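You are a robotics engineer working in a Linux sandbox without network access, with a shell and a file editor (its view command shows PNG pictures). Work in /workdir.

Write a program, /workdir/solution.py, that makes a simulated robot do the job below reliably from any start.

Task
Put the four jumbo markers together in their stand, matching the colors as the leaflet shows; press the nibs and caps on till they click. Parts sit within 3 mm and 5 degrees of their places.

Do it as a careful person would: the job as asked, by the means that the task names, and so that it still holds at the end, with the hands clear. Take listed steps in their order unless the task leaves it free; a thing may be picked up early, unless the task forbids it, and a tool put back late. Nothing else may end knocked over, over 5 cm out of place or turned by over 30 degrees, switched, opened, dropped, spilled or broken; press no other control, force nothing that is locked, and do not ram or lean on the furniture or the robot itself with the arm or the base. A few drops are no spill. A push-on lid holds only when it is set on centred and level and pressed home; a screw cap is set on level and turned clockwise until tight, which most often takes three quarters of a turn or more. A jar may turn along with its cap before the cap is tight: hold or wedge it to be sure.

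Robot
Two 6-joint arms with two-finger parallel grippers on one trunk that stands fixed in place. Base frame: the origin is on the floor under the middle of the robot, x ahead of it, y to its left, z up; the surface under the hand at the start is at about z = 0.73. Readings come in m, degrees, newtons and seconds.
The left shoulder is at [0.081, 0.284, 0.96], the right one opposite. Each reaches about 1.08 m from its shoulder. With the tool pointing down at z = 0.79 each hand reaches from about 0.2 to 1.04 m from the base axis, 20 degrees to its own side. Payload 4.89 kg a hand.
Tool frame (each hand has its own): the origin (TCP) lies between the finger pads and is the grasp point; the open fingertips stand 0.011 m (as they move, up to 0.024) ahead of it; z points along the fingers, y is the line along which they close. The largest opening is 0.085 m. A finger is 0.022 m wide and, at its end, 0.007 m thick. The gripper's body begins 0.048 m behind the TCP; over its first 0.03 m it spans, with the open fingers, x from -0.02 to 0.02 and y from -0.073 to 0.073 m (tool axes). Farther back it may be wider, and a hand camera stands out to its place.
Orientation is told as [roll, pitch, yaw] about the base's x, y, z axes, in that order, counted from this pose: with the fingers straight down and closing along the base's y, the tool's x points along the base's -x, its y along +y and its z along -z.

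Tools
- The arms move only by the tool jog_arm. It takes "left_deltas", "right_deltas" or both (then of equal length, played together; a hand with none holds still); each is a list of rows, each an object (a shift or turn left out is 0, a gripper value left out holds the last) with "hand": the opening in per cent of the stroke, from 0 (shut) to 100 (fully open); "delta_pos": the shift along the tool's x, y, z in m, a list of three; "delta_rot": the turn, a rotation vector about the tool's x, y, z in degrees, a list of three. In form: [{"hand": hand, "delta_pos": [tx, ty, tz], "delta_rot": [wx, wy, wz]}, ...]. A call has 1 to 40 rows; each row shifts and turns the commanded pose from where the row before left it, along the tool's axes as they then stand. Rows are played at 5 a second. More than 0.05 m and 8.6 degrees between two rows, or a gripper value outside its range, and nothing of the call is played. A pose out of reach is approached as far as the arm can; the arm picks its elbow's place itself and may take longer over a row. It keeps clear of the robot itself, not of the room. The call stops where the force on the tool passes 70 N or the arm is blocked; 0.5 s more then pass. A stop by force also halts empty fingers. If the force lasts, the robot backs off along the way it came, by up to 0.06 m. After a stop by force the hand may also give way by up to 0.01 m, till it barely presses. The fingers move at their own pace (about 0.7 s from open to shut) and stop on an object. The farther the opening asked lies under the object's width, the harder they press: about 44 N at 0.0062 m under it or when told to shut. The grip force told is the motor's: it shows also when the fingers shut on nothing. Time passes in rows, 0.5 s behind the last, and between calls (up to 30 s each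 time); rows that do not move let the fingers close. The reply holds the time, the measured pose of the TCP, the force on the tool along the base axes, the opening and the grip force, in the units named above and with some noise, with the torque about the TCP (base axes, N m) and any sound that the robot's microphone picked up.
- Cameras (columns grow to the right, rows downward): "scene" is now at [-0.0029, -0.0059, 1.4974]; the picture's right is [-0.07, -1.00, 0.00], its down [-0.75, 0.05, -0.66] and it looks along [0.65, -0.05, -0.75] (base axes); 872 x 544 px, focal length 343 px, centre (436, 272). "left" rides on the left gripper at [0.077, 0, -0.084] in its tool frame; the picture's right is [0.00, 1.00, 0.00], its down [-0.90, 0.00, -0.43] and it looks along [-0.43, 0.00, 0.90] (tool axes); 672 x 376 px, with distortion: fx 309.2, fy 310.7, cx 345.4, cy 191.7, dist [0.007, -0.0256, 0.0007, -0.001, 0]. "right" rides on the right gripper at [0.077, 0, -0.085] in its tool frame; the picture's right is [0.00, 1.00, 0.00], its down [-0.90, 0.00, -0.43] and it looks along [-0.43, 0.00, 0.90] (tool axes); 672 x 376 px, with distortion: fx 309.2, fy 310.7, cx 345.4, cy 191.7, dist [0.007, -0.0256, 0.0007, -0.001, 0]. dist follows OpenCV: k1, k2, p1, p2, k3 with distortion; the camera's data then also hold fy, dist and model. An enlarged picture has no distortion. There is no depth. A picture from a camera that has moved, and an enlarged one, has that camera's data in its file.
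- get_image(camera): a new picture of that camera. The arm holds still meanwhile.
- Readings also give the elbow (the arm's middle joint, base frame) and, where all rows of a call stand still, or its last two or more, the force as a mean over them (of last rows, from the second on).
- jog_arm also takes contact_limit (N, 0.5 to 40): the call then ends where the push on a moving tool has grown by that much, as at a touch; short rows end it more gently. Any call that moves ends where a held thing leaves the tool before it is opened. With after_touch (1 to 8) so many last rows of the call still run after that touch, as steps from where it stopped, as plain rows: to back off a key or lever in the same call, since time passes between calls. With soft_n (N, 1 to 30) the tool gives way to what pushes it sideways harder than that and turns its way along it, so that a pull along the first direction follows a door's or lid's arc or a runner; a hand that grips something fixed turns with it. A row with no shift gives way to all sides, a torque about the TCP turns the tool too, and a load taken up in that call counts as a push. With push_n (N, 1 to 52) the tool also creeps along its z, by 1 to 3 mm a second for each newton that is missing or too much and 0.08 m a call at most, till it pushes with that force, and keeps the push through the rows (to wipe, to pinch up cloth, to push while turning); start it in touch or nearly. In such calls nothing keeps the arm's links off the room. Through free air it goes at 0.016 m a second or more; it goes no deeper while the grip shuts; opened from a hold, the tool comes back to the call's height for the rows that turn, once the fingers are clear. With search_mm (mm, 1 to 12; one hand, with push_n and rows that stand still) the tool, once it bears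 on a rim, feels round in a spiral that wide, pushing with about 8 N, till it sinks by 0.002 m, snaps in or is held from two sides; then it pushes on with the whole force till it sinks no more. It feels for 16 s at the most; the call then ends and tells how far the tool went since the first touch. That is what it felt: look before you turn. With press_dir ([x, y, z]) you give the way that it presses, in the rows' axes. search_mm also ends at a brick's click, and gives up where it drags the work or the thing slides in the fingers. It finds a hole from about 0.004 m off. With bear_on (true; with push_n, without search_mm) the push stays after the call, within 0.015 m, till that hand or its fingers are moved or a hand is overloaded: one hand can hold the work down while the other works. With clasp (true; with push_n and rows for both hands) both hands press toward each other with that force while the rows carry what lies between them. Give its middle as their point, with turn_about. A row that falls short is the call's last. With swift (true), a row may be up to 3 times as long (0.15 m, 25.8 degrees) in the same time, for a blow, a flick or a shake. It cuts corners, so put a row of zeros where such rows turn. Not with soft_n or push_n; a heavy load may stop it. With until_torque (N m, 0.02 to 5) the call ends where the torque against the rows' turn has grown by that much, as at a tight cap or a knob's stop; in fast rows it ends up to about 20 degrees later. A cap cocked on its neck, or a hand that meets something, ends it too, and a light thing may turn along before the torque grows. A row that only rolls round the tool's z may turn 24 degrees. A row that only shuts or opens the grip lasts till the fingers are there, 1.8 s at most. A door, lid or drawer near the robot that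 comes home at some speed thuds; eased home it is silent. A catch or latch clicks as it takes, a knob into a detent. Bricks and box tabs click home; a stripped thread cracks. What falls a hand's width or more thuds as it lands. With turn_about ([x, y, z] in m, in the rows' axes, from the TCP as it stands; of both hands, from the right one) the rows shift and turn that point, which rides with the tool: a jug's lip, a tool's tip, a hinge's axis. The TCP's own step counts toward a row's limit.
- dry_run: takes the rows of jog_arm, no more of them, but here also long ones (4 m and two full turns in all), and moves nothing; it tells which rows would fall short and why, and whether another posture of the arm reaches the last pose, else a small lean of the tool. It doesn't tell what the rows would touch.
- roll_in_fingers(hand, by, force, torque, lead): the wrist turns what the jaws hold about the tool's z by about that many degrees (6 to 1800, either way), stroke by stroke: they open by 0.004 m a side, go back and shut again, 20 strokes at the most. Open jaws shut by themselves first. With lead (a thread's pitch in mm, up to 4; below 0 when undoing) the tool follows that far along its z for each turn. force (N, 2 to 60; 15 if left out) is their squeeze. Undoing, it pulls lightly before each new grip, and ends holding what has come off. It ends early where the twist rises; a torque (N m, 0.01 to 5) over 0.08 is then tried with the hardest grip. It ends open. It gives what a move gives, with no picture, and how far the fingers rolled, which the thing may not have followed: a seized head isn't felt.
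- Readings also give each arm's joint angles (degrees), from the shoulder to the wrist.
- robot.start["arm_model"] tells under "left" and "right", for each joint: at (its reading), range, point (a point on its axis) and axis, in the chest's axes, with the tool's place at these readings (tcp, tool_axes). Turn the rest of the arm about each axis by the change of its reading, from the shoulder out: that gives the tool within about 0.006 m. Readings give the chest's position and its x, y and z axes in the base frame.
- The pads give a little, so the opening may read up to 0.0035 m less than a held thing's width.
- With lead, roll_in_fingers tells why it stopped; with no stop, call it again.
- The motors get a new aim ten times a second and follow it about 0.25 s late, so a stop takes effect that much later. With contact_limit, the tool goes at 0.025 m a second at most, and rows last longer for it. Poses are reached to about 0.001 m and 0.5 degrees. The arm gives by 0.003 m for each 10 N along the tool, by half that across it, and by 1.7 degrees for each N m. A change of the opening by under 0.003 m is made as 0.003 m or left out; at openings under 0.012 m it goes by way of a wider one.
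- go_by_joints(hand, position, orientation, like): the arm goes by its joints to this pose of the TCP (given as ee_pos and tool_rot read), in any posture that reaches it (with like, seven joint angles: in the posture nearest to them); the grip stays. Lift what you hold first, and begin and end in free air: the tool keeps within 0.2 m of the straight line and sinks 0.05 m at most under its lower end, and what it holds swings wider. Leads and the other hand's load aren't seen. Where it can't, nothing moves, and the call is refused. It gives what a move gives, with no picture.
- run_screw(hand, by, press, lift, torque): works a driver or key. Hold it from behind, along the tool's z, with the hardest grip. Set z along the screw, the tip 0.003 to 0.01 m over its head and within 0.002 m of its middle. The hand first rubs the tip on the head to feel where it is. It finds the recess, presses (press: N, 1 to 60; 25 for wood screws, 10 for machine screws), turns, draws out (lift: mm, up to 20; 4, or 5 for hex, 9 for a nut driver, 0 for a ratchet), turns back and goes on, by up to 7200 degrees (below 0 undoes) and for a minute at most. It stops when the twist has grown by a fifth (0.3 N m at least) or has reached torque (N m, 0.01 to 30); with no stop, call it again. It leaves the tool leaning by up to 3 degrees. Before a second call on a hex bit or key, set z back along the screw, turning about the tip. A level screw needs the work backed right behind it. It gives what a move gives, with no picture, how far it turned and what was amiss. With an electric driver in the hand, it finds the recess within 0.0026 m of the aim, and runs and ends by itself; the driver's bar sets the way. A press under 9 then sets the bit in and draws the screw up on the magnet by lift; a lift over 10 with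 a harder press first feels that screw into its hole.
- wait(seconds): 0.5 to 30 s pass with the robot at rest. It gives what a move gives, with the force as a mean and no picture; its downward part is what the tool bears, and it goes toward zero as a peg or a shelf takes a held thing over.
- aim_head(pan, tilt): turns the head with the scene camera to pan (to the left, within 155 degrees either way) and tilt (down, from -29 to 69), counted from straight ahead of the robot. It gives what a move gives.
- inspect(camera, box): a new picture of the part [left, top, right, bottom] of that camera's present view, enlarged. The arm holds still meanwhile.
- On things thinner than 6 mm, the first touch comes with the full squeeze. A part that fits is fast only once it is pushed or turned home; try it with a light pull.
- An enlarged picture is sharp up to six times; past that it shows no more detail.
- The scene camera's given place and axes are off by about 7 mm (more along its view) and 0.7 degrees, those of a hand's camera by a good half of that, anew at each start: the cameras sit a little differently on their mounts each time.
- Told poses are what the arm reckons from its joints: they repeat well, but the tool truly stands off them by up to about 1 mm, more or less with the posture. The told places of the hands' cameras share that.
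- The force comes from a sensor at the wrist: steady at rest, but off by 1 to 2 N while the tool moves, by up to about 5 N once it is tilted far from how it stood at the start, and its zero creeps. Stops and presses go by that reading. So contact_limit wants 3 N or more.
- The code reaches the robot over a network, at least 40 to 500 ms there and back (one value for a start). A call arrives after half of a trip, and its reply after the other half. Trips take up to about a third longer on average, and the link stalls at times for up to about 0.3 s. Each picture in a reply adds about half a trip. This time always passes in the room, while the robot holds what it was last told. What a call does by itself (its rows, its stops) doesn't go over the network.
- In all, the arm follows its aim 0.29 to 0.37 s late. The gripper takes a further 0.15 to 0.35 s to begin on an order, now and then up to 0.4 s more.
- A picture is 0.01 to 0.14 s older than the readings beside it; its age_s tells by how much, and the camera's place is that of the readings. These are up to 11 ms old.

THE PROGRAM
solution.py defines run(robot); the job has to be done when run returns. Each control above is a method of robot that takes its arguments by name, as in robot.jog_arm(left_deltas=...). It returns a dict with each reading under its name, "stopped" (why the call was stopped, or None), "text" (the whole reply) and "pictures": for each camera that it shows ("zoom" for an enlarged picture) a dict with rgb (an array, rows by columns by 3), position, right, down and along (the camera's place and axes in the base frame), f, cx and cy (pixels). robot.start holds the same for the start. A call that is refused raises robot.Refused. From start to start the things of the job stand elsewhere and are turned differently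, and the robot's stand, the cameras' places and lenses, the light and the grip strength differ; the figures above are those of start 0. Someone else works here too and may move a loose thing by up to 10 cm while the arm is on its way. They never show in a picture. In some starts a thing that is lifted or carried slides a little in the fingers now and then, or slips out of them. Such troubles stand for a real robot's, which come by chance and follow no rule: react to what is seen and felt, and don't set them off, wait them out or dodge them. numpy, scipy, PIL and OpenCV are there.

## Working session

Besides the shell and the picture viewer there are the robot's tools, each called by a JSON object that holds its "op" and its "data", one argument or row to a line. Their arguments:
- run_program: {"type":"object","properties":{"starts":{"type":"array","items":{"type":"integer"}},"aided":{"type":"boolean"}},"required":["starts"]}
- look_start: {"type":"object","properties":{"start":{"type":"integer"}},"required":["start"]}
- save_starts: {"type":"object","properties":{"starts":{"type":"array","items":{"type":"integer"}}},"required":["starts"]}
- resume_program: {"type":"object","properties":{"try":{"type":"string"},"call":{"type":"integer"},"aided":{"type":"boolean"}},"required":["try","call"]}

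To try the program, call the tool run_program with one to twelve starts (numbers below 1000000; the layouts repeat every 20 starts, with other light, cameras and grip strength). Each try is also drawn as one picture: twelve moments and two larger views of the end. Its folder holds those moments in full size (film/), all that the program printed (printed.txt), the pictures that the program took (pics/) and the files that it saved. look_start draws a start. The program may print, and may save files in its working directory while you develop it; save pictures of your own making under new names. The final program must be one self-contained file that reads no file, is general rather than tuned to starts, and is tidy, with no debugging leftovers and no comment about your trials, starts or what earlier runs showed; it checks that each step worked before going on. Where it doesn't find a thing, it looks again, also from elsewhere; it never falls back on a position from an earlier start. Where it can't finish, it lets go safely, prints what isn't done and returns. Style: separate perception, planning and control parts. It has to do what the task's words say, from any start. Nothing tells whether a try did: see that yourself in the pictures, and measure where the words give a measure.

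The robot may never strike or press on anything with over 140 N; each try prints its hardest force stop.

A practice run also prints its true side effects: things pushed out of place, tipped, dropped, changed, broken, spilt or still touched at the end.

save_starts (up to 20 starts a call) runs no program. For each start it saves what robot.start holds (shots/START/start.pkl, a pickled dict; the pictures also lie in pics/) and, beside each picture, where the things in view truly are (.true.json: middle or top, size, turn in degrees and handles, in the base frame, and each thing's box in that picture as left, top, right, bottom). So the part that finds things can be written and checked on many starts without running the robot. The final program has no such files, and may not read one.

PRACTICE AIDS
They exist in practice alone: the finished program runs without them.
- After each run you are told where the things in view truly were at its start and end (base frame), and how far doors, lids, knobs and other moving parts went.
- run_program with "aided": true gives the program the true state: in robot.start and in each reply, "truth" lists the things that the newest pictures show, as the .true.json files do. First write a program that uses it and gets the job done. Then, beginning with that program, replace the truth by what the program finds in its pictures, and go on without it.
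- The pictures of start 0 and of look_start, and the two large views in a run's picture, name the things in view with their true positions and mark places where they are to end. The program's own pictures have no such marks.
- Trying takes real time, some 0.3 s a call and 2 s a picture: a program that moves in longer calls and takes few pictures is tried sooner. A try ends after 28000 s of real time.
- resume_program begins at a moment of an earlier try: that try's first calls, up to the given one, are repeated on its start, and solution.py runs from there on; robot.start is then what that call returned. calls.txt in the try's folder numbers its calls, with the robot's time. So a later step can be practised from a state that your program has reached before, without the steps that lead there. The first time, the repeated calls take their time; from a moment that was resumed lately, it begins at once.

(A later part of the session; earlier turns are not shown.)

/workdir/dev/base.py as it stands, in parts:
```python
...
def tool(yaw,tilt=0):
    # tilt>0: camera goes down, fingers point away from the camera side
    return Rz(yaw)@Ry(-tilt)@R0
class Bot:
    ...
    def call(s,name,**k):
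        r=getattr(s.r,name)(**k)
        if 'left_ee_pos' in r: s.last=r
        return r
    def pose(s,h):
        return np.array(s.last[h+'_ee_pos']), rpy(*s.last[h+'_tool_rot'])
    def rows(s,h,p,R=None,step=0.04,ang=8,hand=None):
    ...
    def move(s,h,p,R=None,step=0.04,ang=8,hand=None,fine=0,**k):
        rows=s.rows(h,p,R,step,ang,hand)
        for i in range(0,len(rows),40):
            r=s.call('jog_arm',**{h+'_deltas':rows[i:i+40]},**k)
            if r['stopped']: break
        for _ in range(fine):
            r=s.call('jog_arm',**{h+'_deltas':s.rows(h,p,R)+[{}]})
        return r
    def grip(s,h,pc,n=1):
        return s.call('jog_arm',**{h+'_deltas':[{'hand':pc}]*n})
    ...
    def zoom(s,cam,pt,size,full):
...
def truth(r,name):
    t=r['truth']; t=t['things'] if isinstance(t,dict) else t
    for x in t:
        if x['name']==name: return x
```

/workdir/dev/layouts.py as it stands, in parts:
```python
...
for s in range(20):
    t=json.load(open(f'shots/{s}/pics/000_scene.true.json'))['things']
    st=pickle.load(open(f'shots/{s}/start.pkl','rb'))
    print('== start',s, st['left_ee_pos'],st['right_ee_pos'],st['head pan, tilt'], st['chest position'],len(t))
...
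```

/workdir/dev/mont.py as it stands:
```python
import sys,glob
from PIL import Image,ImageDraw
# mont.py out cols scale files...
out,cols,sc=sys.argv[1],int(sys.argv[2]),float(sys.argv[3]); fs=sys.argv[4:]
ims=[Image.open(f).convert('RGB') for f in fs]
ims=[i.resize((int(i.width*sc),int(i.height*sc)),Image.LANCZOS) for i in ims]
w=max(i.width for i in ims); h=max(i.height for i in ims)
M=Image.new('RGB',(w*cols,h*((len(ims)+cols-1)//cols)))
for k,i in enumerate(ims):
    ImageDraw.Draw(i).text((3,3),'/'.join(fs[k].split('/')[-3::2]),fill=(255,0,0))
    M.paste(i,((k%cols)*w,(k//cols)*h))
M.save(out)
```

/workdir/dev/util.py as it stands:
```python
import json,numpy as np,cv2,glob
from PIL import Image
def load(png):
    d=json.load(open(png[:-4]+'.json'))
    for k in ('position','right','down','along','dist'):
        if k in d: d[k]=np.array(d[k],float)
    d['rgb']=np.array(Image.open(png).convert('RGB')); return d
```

```bash
cd /workdir; cat > dev/pr.sh <<'E'
sed -e 's/stopped in row [0-9]* ([a-z]* hand): the force on the tool changed by as much[^"]*got/CONTACT/g' -e 's/stop None \[\]//' $1/printed.txt | cut -c1-${2:-220}
E
sh dev/pr.sh runs/007_start2 | tail -n +2; head -1 runs/007_start2/printed.txt | tail -c 900; cd runs/007_start2/pics; ls *zoom.png | tr '\n' ' '
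```

```text
above t 313.1 [0.3753, -0.2449, 0.8315] [0.2, 44.7, 95.1] F [-0.3, 1.6, 0.4] T [-0.1, 0.01, -0.05] w 0.0356 g 0.1 
[31.9, 16.9, 0.0, 128.4, 121.0, 128.8, -54.5]
down [ 0.37552193 -0.24453559  0.77170782] t 316.2 [0.3758, -0.2441, 0.7716] [-0.4, 44.9, 94.6] F [-0.4, 1.2, 0.5] T [-0.05, 0.02, -0.03] w 0.0356 g 0.0 
grip t 317.8 [0.3757, -0.244, 0.772] [-0.4, 44.9, 94.7] F [-0.5, 1.4, 1.0] T [-0.04, 0.05, -0.05] w 0.0197 g 41.1 
lift t 319.1 [0.3762, -0.2442, 0.8213] [0.3, 45.3, 95.2] F [-0.7, 0.9, -0.2] T [-0.07, -0.05, 0.01] w 0.0197 g 40.7 
over [ 0.50326265 -0.03035391  0.90548528] t 328.8 [0.5028, -0.0296, 0.9056] [0.2, -44.8, 29.8] F [0.5, 0.8, -1.7] T [0.09, -0.09, -0.1] w 0.0192 g 40.8 
[27.5, 21.2, 0.0, 131.8, 197.8, 88.1, -1.7]
insert t 331.7 [0.5036, -0.0303, 0.87] [-0.2, -45.2, 30.1] F [0.3, 1.0, -1.1] T [0.02, -0.09, -0.13] w 0.0192 g 41.2 
rim z 0.8475147186257614
push t 334.5 [0.5046, -0.0295, 0.8548] [0.1, -47.1, 30.0] F [0.3, 2.4, 24.0] T [0.45, -0.54, -0.08] w 0.0192 g 41.3 
rim z 0.8323147186257615
open t 336.8 [0.5044, -0.0295, 0.8553] [0.2, -47.1, 30.0] F [0.1, 1.0, -1.5] T [0.06, -0.14, -0.11] w 0.0351 g 0.1 
{'name': 'green jumbo barrel', 'centre': [0.515, -0.023, 0.794], 'size': [0.02, 0.02, 0.085], 'yaw': -88.0, 'tilt': 0, 'foot_top_z': [0.752, 0.837]} {'name': 'green jumbo cap', 'centre': [0.513, -0.028, 0.851], 'size': [
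shut t 341.6 [0.5156, -0.0229, 0.9399] [0.4, -0.1, -0.1] F [-0.2, 0.1, -0.4] T [0.0, -0.03, -0.01] w 0.0 g 30.1 
touch t 343.9 [0.515, -0.0227, 0.9003] [0.4, -0.2, -0.1] F [-0.3, 0.2, -0.3] T [0.0, -0.04, -0.02] w 0.0 g 29.7 
push t 346.2 [0.5171, -0.0209, 0.8914] [0.7, -1.0, -0.1] F [-0.5, -1.1, 45.2] T [-0.04, 0.16, -0.02] w 0.0 g 29.5 
{'name': 'green jumbo barrel', 'centre': [0.515, -0.023, 0.794], 'size': [0.02, 0.02, 0.085], 'yaw': -88.0, 'tilt': 0, 'foot_top_z': [0.752, 0.837]} {'name': 'green jumbo cap', 'centre': [0.514, -0.028, 0.851], 'size': [
above t 358.2 [0.41, -0.3828, 0.8147] [-0.1, 45.0, 33.8] F [-0.4, 1.0, -0.1] T [-0.09, -0.02, 0.09] w 0.0356 g 0.0 
[-0.1, 22.8, 0.0, 117.6, 100.8, 113.3, -25.5]
down [ 0.4095475  -0.38293267  0.75470782] t 361.2 [0.4103, -0.3843, 0.7637] [0.1, 45.1, 34.0] F [-0.6, 0.4, 1.1] T [-0.03, -0.05, 0.1] w 0.0356 g 0.1 stop CONTACT ["CONTACT"]
grip t 362.8 [0.4104, -0.3831, 0.764] [-0.1, 45.1, 33.9] F [-0.6, 0.8, 0.0] T [-0.04, -0.02, 0.09] w 0.0197 g 40.7 
lift t 364.2 [0.4093, -0.3829, 0.8047] [0.0, 45.1, 33.9] F [-0.6, 0.6, -0.2] T [-0.04, -0.05, 0.08] w 0.0197 g 40.9 
over [0.50446265 0.02564609 0.90548528] t 373.5 [0.5041, 0.0257, 0.9055] [0.1, -45.0, 30.2] F [0.0, 0.7, -1.5] T [0.07, -0.13, -0.1] w 0.0197 g 41.4 
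[33.7, 24.9, 0.0, 125.0, 194.9, 92.3, 2.5]
insert t 376.4 [0.5047, 0.0267, 0.8709] [0.1, -45.0, 29.8] F [0.1, 0.7, -0.1] T [0.1, -0.18, -0.09] w 0.0197 g 40.2 
rim z 0.8484147186257615
open t 377.8 [0.5047, 0.0257, 0.8708] [0.1, -45.0, 29.8] F [-0.1, 1.1, -1.5] T [0.04, -0.15, -0.14] w 0.0359 g 0.1 
{'name': 'yellow jumbo barrel', 'centre': [0.515, 0.033, 0.794], 'size': [0.02, 0.02, 0.085], 'yaw': -88.0, 'tilt': 0, 'foot_top_z': [0.752, 0.837]} {'name': 'yellow jumbo cap', 'centre': [0.559, 0.053, 0.764], 'size': [
shut t 382.6 [0.5143, 0.0324, 0.9412] [0.0, 0.0, -0.1] F [-0.1, 0.4, -0.5] T [-0.05, -0.01, -0.03] w 0.0 g 32.2 
touch t 385.1 [0.516, 0.034, 0.8994] [0.0, -0.1, -0.1] F [-0.2, 0.1, 0.0] T [0.0, -0.02, -0.02] w 0.0 g 32.3 
push t 387.5 [0.5183, 0.0363, 0.8708] [0.5, -0.7, -0.1] F [-1.7, -1.9, 40.1] T [-0.23, 0.13, -0.02] w 0.0 g 30.7 
{'name': 'yellow jumbo barrel', 'centre': [0.515, 0.033, 0.794], 'size': [0.02, 0.02, 0.085], 'yaw': -88.0, 'tilt': 0, 'foot_top_z': [0.752, 0.837]} {'name': 'yellow jumbo cap', 'centre': [0.559, 0.053, 0.764], 'size': [
neck t 393.5 [0.5152, 0.0885, 0.8765] [0.1, -0.1, -0.1] F [0.1, 0.7, -0.2] T [-0.07, -0.01, -0.01] w 0.0 g 33.2 
touch t 395.1 [0.5154, 0.0888, 0.8717] [0.1, -0.1, -0.1] F [-0.2, 0.2, 1.0] T [-0.03, 0.0, -0.01] w 0.0 g 33.0 stop CONTACT ["CONTACT"]
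push t 397.4 [0.5179, 0.0909, 0.8709] [0.6, -0.9, -0.1] F [-1.3, -1.2, 46.3] T [-0.16, 0.03, -0.01] w 0.0 g 30.9 
{'name': 'pink jumbo nib', 'centre': [0.529, 0.423, 0.74], 'size': [0.02, 0.02, 0.048], 'yaw': -109.0, 'tilt': 90, 'foot_top_z': [0.73, 0.75]}
p_z': [0.746, 0.769]}, {'name': 'yellow jumbo nib', 'centre': [0.357, 0.087, 0.757], 'size': [0.02, 0.02, 0.048], 'yaw': -30.0, 'tilt': 90, 'foot_top_z': [0.745, 0.769]}, {'name': 'yellow jumbo cap', 'centre': [0.405, -0.386, 0.74], 'size': [0.02, 0.02, 0.034], 'yaw': 34.0, 'tilt': 90, 'foot_top_z': [0.73, 0.75]}, {'name': 'green jumbo nib', 'centre': [0.366, 0.366, 0.756], 'size': [0.02, 0.02, 0.048], 'yaw': -41.0, 'tilt': 111, 'foot_top_z': [0.735, 0.778]}, {'name': 'green jumbo cap', 'centre': [0.376, -0.25, 0.757], 'size': [0.02, 0.02, 0.034], 'yaw': 7.0, 'tilt': 90, 'foot_top_z': [0.745, 0.769]}, {'name': 'blue jumbo nib', 'centre': [0.631, 0.227, 0.757], 'size': [0.02, 0.02, 0.048], 'yaw': 26.0, 'tilt': 90, 'foot_top_z': [0.745, 0.769]}, {'name': 'blue jumbo cap', 'centre': [0.634, -0.246, 0.757], 'size': [0.02, 0.02, 0.034], 'yaw': 58.0, 'tilt': 90, 'foot_top_z': [0.745, 0.769]}]
241_zoom.png 243_zoom.png 244_zoom.png 249_zoom.png 251_zoom.png 254_zoom.png 259_zoom.png 266_zoom.png 267_zoom.png 272_zoom.png 282_zoom.png 284_zoom.png 288_zoom.png 293_zoom.png 299_zoom.png 300_zoom.png 305_zoom.png 316_zoom.png 320_zoom.png 
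```

```bash
cd /workdir; cd runs/007_start2/pics; python3 /workdir/dev/mont.py /workdir/dev/m.png 3 0.85 241_zoom.png 243_zoom.png 244_zoom.png 249_zoom.png 251_zoom.png 254_zoom.png 282_zoom.png 284_zoom.png 288_zoom.png 259_zoom.png 266_zoom.png 299_zoom.png
```

```text
(no output)
```

View /workdir/dev/m.png

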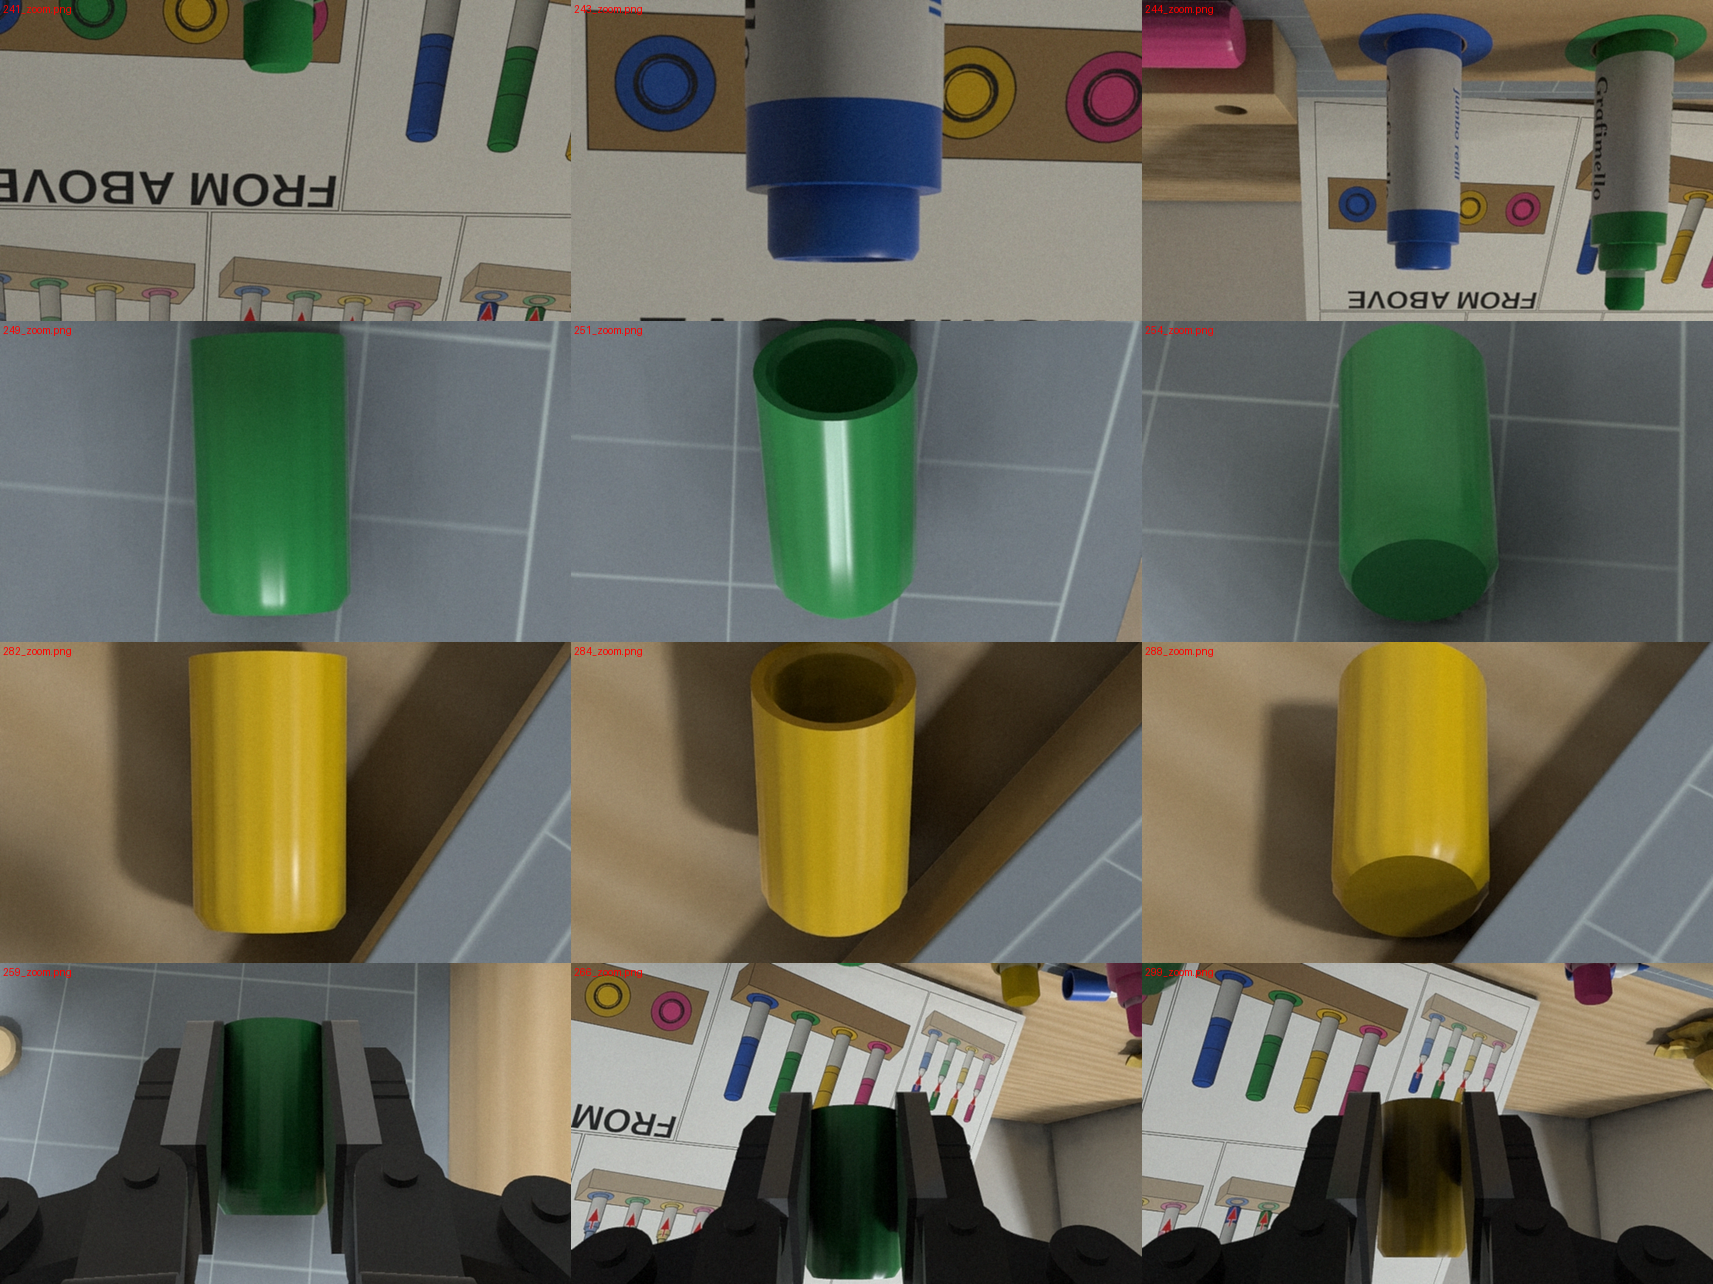

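```bash
cd /workdir; cat >> dev/util.py <<'E'
from scipy.spatial.transform import Rotation as Rot
def camera(c,d=np.zeros(6)):
    A=np.array([c['right'],c['down'],c['along']]).T
    U,_,Vt=np.linalg.svd(A); A=U@Vt
    return c['position']+A@d[:3], A@Rot.from_rotvec(d[3:6]).as_matrix()
def project(c,P,d=np.zeros(6)):
    o,A=camera(c,d); v=(P-o)@A
    x,y=v[...,0]/v[...,2],v[...,1]/v[...,2]
    if 'dist' in c:
        k1,k2,p1,p2,k3=c['dist']; r2=np.minimum(x*x+y*y,2.2); k=1+k1*r2+k2*r2**2+k3*r2**3
        x,y=x*k+2*p1*x*y+p2*(r2+2*x*x),y*k+p1*(r2+2*y*y)+2*p2*x*y
    return np.stack([c['cx']+c['f']*x,c['cy']+c.get('fy',c['f'])*y],-1)
def rectify(c,z,xr,yr,res,d=np.zeros(6),grid=0.05,org=(0,0)):
    xs=np.arange(xr[1],xr[0],-res); ys=np.arange(yr[1],yr[0],-res)
    X,Y=np.meshgrid(xs,ys,indexing='ij'); uv=project(c,np.stack([X+org[0],Y+org[1],np.full_like(X,z)],-1),d).astype(np.float32)-0.5
    im=cv2.remap(c['rgb'],uv[...,0],uv[...,1],cv2.INTER_CUBIC)
    ov=im.copy()
    for x in np.arange(np.ceil(xr[0]/grid),xr[1]/grid)*grid:
        r=int(round((xr[1]-x)/res)); ov[r:r+1]=(255,0,0); cv2.putText(im,f'{x:.2f}',(2,r-2),0,0.4,(255,255,0))
    for y in np.arange(np.ceil(yr[0]/grid),yr[1]/grid)*grid:
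        r=int(round((yr[1]-y)/res)); ov[:,r:r+1]=(255,0,0); cv2.putText(im,f'{y:.2f}',(r+2,12),0,0.4,(255,255,0))
    return cv2.addWeighted(im,0.7,ov,0.3,0)
E
cat > dev/rect.py <<'E'
import sys; sys.path.insert(0,'dev')
from util import *
d=np.r_[np.array([1.53,0.49,4.81])/1000,np.radians([0.51,-0.14,-0.51])]
c=load('runs/004_start2/pics/010_left.png')
a=rectify(c,0.747,(-0.15,0.2),(-0.42,0.42),0.0005,d,org=(0.515,0.005))
b=rectify(c,0.775,(-0.05,0.15),(-0.42,0.42),0.0005,d,org=(0.515,0.005))
Image.fromarray(np.vstack([a,b])).save('dev/m.png')
import pickle
st=pickle.load(open('shots/2/start.pkl','rb')); c=st['pictures']['scene']
Image.fromarray(rectify(c,0.73,(-0.4,0.7),(-0.9,0.9),0.00125,org=(0.515,0.005),grid=0.1)).save('dev/m2.png')
E
python3 dev/rect.py
```

```text
(no output)
```

View /workdir/dev/m.png

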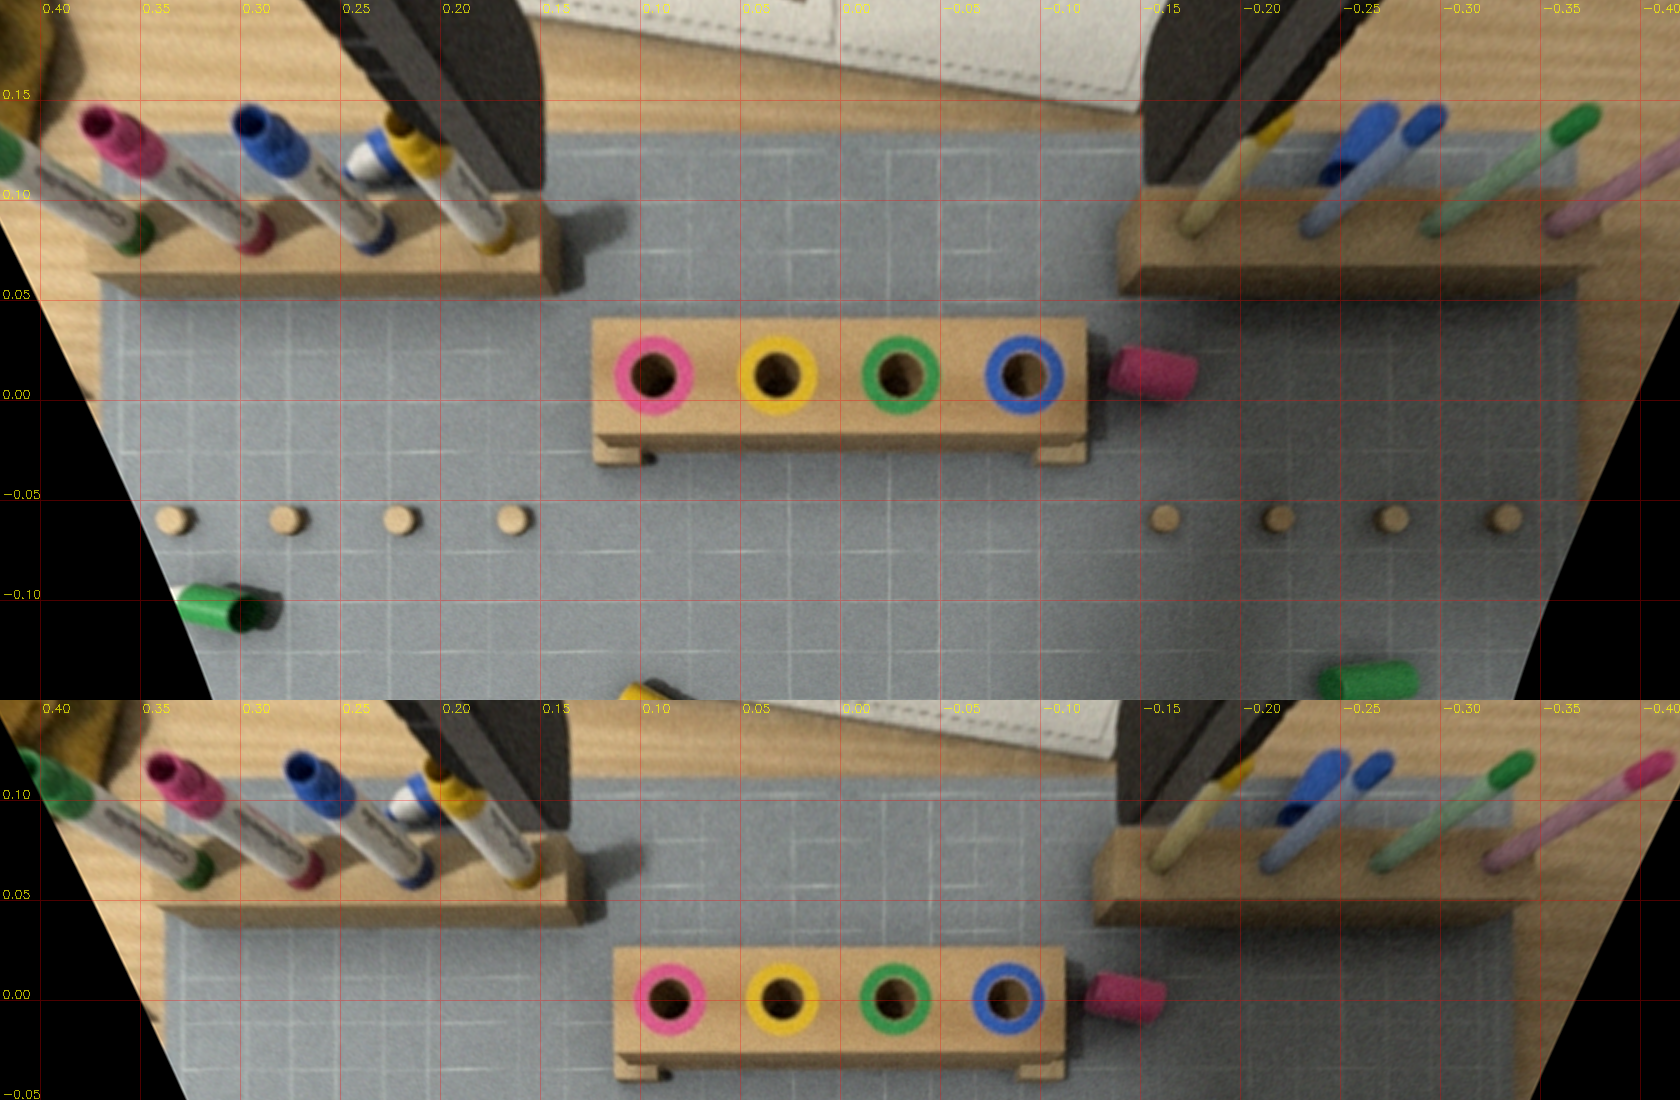

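View /workdir/dev/m2.png

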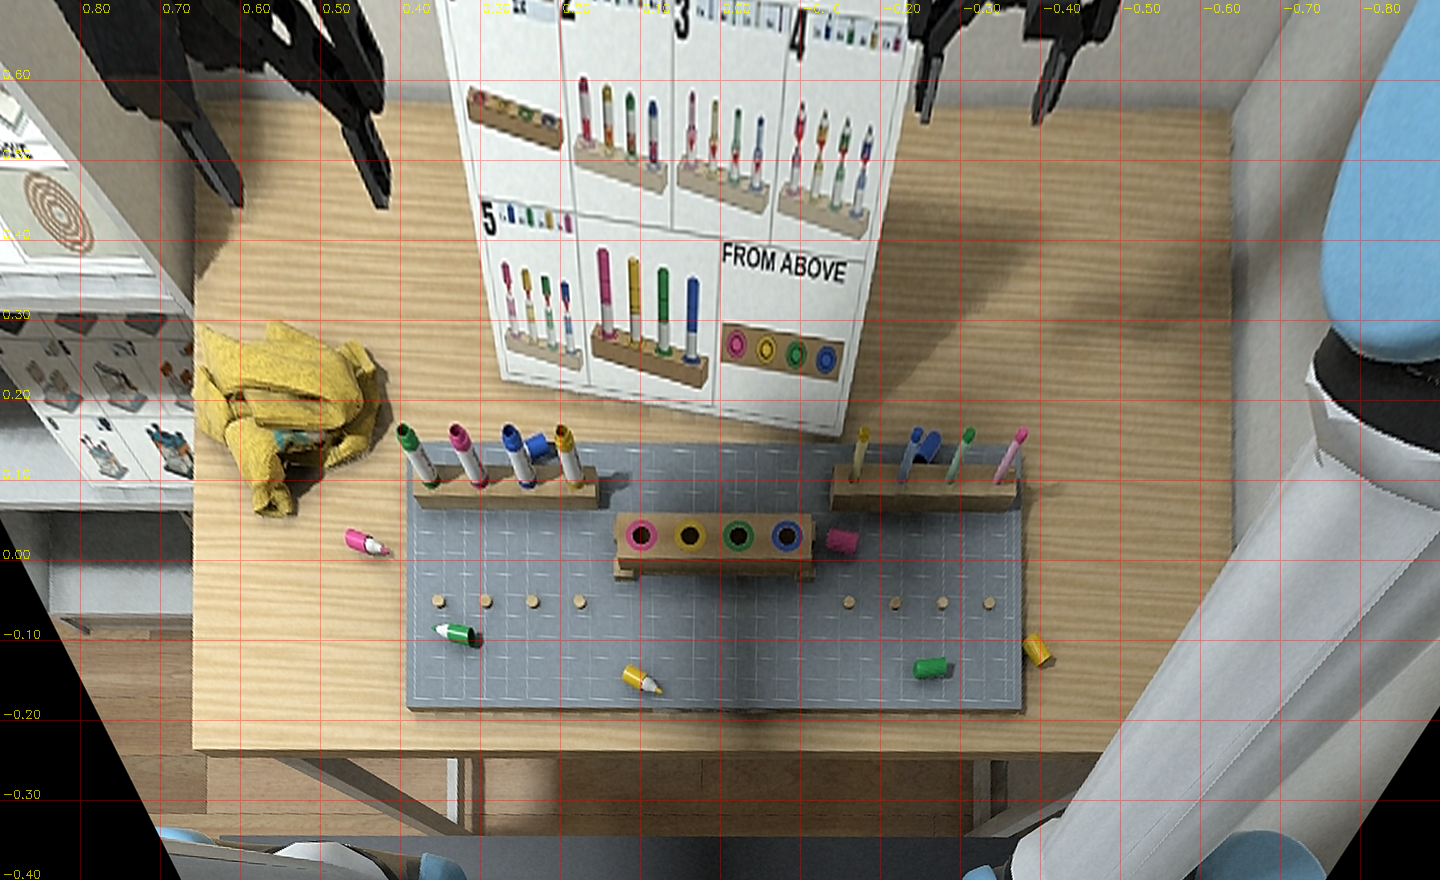

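```bash
cd /workdir
cat > dev/room.py <<'E'
import sys; sys.path.insert(0,'dev')
from util import *
import pickle
ims=[]
for s in (0,7,14):
    st=pickle.load(open(f'shots/{s}/start.pkl','rb')); c=st['pictures']['scene']
    yb=[x for x in json.load(open(f'shots/{s}/pics/000_scene.true.json'))['things'] if x['name']=='yellow jumbo barrel'][0]['centre']
    org=(yb[0]-0.07,yb[1]-0.161)
    ims.append(rectify(c,0.0,(-0.5,0.7),(-1.0,1.4),0.003,org=org,grid=0.1))
c=load('runs/004_start2/pics/043_zoom.png'); c2=load('runs/004_start2/pics/040_zoom.png')
def plane(c,tcp,res=0.0005):
    zs=np.arange(0.26,-0.04,-res); ys=np.arange(0.15,-0.15,-res)
    Z,Y=np.meshgrid(zs,ys,indexing='ij'); uv=project(c,np.stack([Z*0+tcp[0],Y+tcp[1],Z+tcp[2]],-1)).astype(np.float32)
    im=cv2.remap(c['rgb'],uv[...,0],uv[...,1],cv2.INTER_CUBIC); im=(255*(im/255)**0.55).astype(np.uint8)
    for k in range(0,600,40): im[k,::3]=(255,0,0); im[::3,(k+20)%600]=(255,0,0); cv2.putText(im,f'{0.26-k*res:.2f}',(2,k-2),0,0.4,(255,255,0)); cv2.putText(im,f'{0.15-(k+20)*res:.2f}',(k+8,595),0,0.35,(255,255,0))
    return im
a=np.vstack(ims); b=np.vstack([plane(c,[0.45,0,1.05]),plane(c2,[0.45,0,1.05])])
Image.fromarray(np.hstack([a[:1200],b[:1200,:600]])).save('dev/m.png')
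E
python3 dev/room.py
```

```text
(no output)
```

View /workdir/dev/m.png

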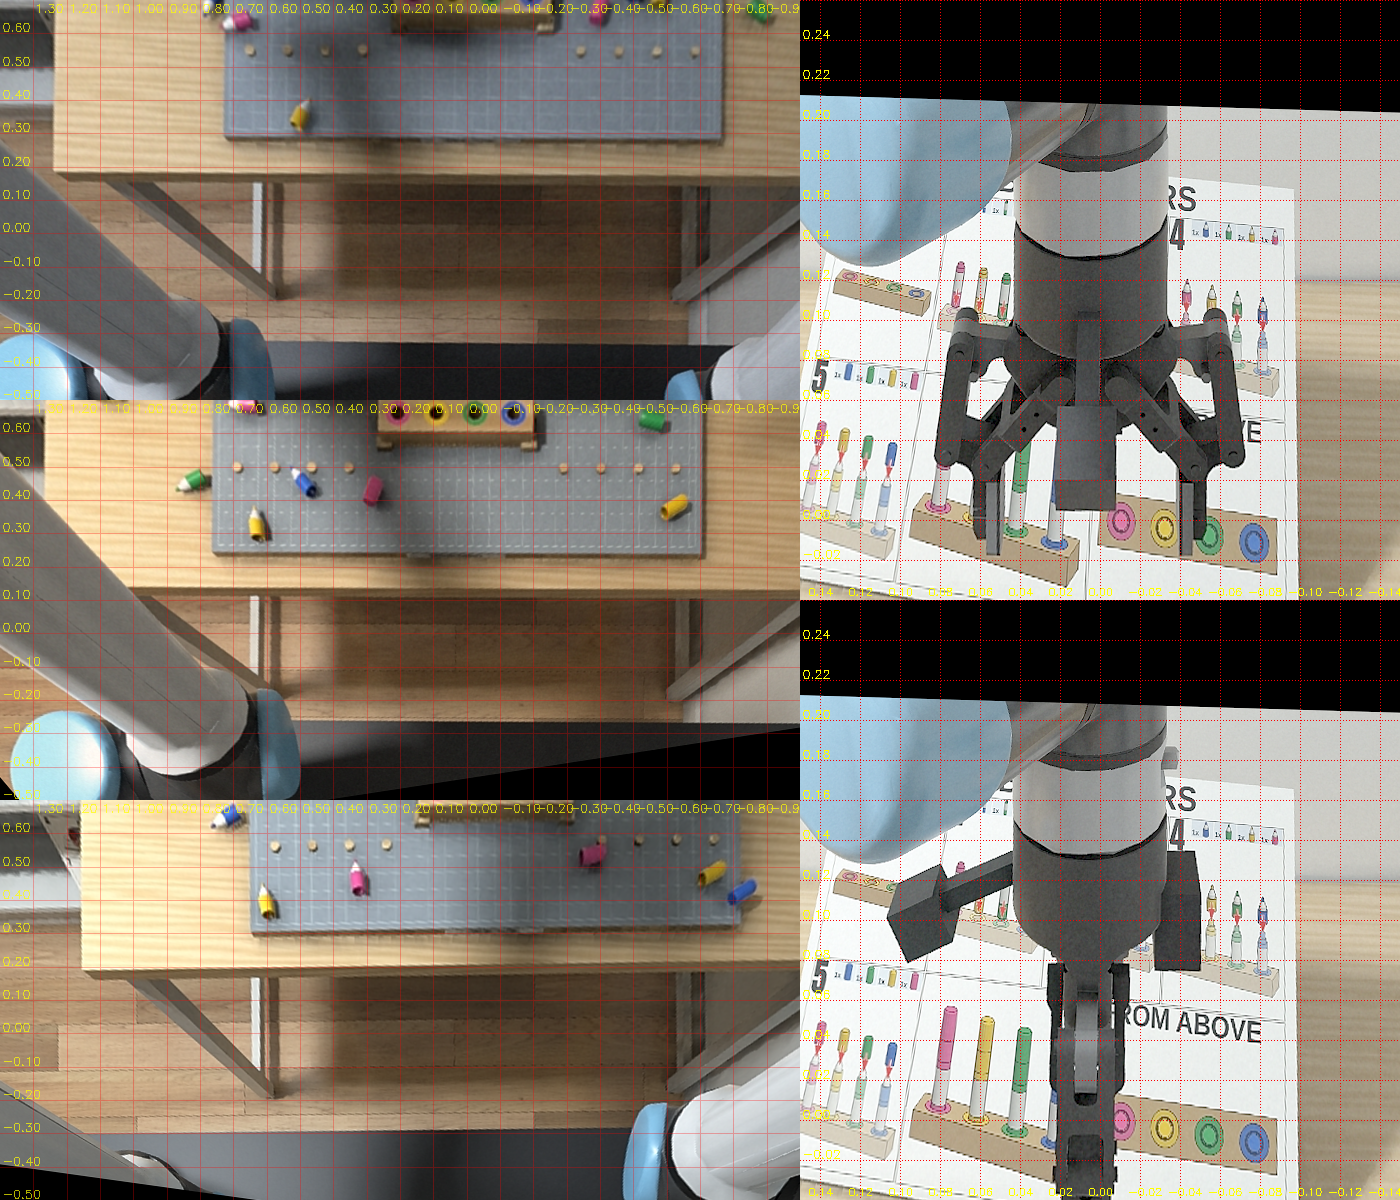

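```bash
cd /workdir
cat > dev/e5.py <<'E'
def look(b,h,P,pt,yaw,tilt,dist,size,off=0.25,hand=100):
    R=tool(yaw,tilt)
    d=R@np.array([-off,0,np.sqrt(1-off*off)]); cam=np.array(pt)-d*dist
    b.move(h,cam-R@[0.077,0,-0.0845],R,hand=hand,step=0.049,ang=8.5)
    return b.zoom(h,pt,size,P[h])
def rel(b,h,name,tag):
    t=truth(b.last,name); p,R=b.pose(h)
    extra=[l for l in b.last['text'].split('\n') if not l.startswith(('left','right','chest','head','t:','truth'))]
    print(tag,name,b.last['t'],None if t is None else (np.round((np.array(t['centre'])-p)*1000).tolist(),t['tilt']),b.last[h+'_width'],b.last[h+'_grasp_force'],b.last['stopped'],[e[:60] for e in extra])
def run(robot):
    b=Bot(robot); P=robot.start['pictures']; T=robot.start; meta={}
    def note(tag,**k):
        meta[tag]=dict(k,truth=b.last['truth'],t=b.last['t'],**{x:b.last[x] for x in b.last if x.endswith(('ee_pos','tool_rot','width','angles'))},cam={a:(v.tolist() if hasattr(v,'tolist') else v) for a,v in list(b.last['pictures'].values())[0].items() if a!='rgb'})
        from PIL import Image
        Image.fromarray(list(b.last['pictures'].values())[0]['rgb']).save(f'd_{tag}.png'); json.dump(meta,open('meta.json','w'))
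    yb=truth(T,'yellow jumbo barrel')['centre']
    S=np.array([yb[0]-0.07,yb[1]-0.161,0.777])
    hole={c:S+[0,(k-1.5)*0.056,0] for k,c in enumerate(['blue','green','yellow','pink'])}
    park={'left':[0.36,0.33,1.2],'right':[0.36,-0.33,1.2]}
    for h in park: b.move(h,park[h],tool(0),step=0.049)
    T=b.call('get_image',camera='scene'); note('scene')
    for k,y in enumerate((0.25,-0.25)): b.zoom('scene',S+[0,y,-0.03],0.62,P['scene']); note(f'tile{k}')
    r=robot.dry_run(left_deltas=b.rows('left',[0.1,0.0,0.9],tool(0,60),step=1,ang=40)); print(r['text'],[ (k,v) for k,v in r.items() if k not in('text','truth')])
    r=robot.dry_run(left_deltas=b.rows('left',[0.5,0.0,0.9],tool(0,20),step=1,ang=40)); print(r['text'])
    for h,kind,loose in (('left','jumbo barrel','jumbo nib'),('right','ink core','jumbo cap')):
        sg=1 if h=='left' else -1
        for k,(yaw,tilt) in enumerate([(60*sg,0),(0,40),(-60*sg,0),(0,-35)]):
            look(b,h,P,S,yaw,tilt,0.3,0.4 if yaw else 0.28,off=0.36); note(f'{h}_cal{k}')
        for c in ('yellow','blue'):
            t=truth(T,f'{c} {loose}')
            if t is None: continue
            p=np.array(t['centre']); b.move(h,[p[0],p[1],1.0],tool(0),step=0.049)
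            look(b,h,P,p,0,-10,0.26,0.22,off=0.17); note(f'{c}_{loose[-3:]}_A')
            b.move(h,b.pose(h)[0]+[-0.1,-0.08*sg,-0.0],tool(0,0)); b.zoom(h,p,0.12,P[h]); note(f'{c}_{loose[-3:]}_B')
        for c in ['pink','yellow','green','blue']:
            name=f'{c} {kind}'; p=np.array(truth(T,name)['centre']); R=tool(0); k=kind.split()[1]
            zg=0.822 if k=='barrel' else 0.835; w=42 if k=='barrel' else 30
            b.move(h,[p[0],p[1],0.93],R,hand=w,step=0.049); b.move(h,[p[0],p[1],0.885],R,hand=w); b.zoom(h,[p[0],p[1],0.81],0.09,P[h]); note(f'{c}_{k}_C')
            t=truth(b.last,name); print('moved',np.round(np.array(t['centre'])-p,3)); p=np.array(t['centre'])
            b.move(h,[p[0],p[1],zg],R,step=0.02); b.grip(h,0); rel(b,h,name,'grip')
            zc=0.875 if k=='barrel' else 0.945
            b.move(h,[p[0],p[1],0.935 if k=='barrel' else 0.95],R,step=0.03); rel(b,h,name,'lift')
            q=hole[c]; fw=0.03 if k=='barrel' else 0.018; zh=0.777+0.075+0.012 if k=='barrel' else 0.837+0.088+0.012
            b.move(h,[q[0]+fw,q[1],0.935 if k=='barrel' else 0.95],R); rel(b,h,name,'carry')
            b.move(h,[q[0]+fw,q[1],zh],R); rel(b,h,name,'hover')
            b.zoom(h,[q[0]+fw-0.002,q[1],zh-0.045],0.175,P[h]); note(f'{c}_{k}_H')
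            if b.last[h+'_width']<0.005: continue
            t=truth(b.last,name); e=np.array(t['centre'])-b.pose(h)[0]; e=e*(np.abs(e)>0.0015)
            b.move(h,[q[0]-e[0],q[1],zh-0.003],R)
            b.move(h,[q[0]-e[0],q[1],0.82 if k=='barrel' else 0.863],R,step=0.005,contact_limit=5); rel(b,h,name,'insert')
            if b.last[h+'_ee_pos'][2]>zh-0.02:
                b.call('jog_arm',**{h+'_deltas':[{}]*3},push_n=8,search_mm=3); rel(b,h,name,'search')
            b.grip(h,w); b.move(h,b.pose(h)[0]*[1,1,0]+[0,0,0.9],R)
            if c in('yellow','blue'): b.zoom(h,[q[0],q[1],0.825],0.09,P[h]); note(f'{c}_{k}_V')
        b.move(h,park[h],tool(0),step=0.049)
E
cat dev/base.py dev/e5.py > solution.py
```

```text
(no output)
```

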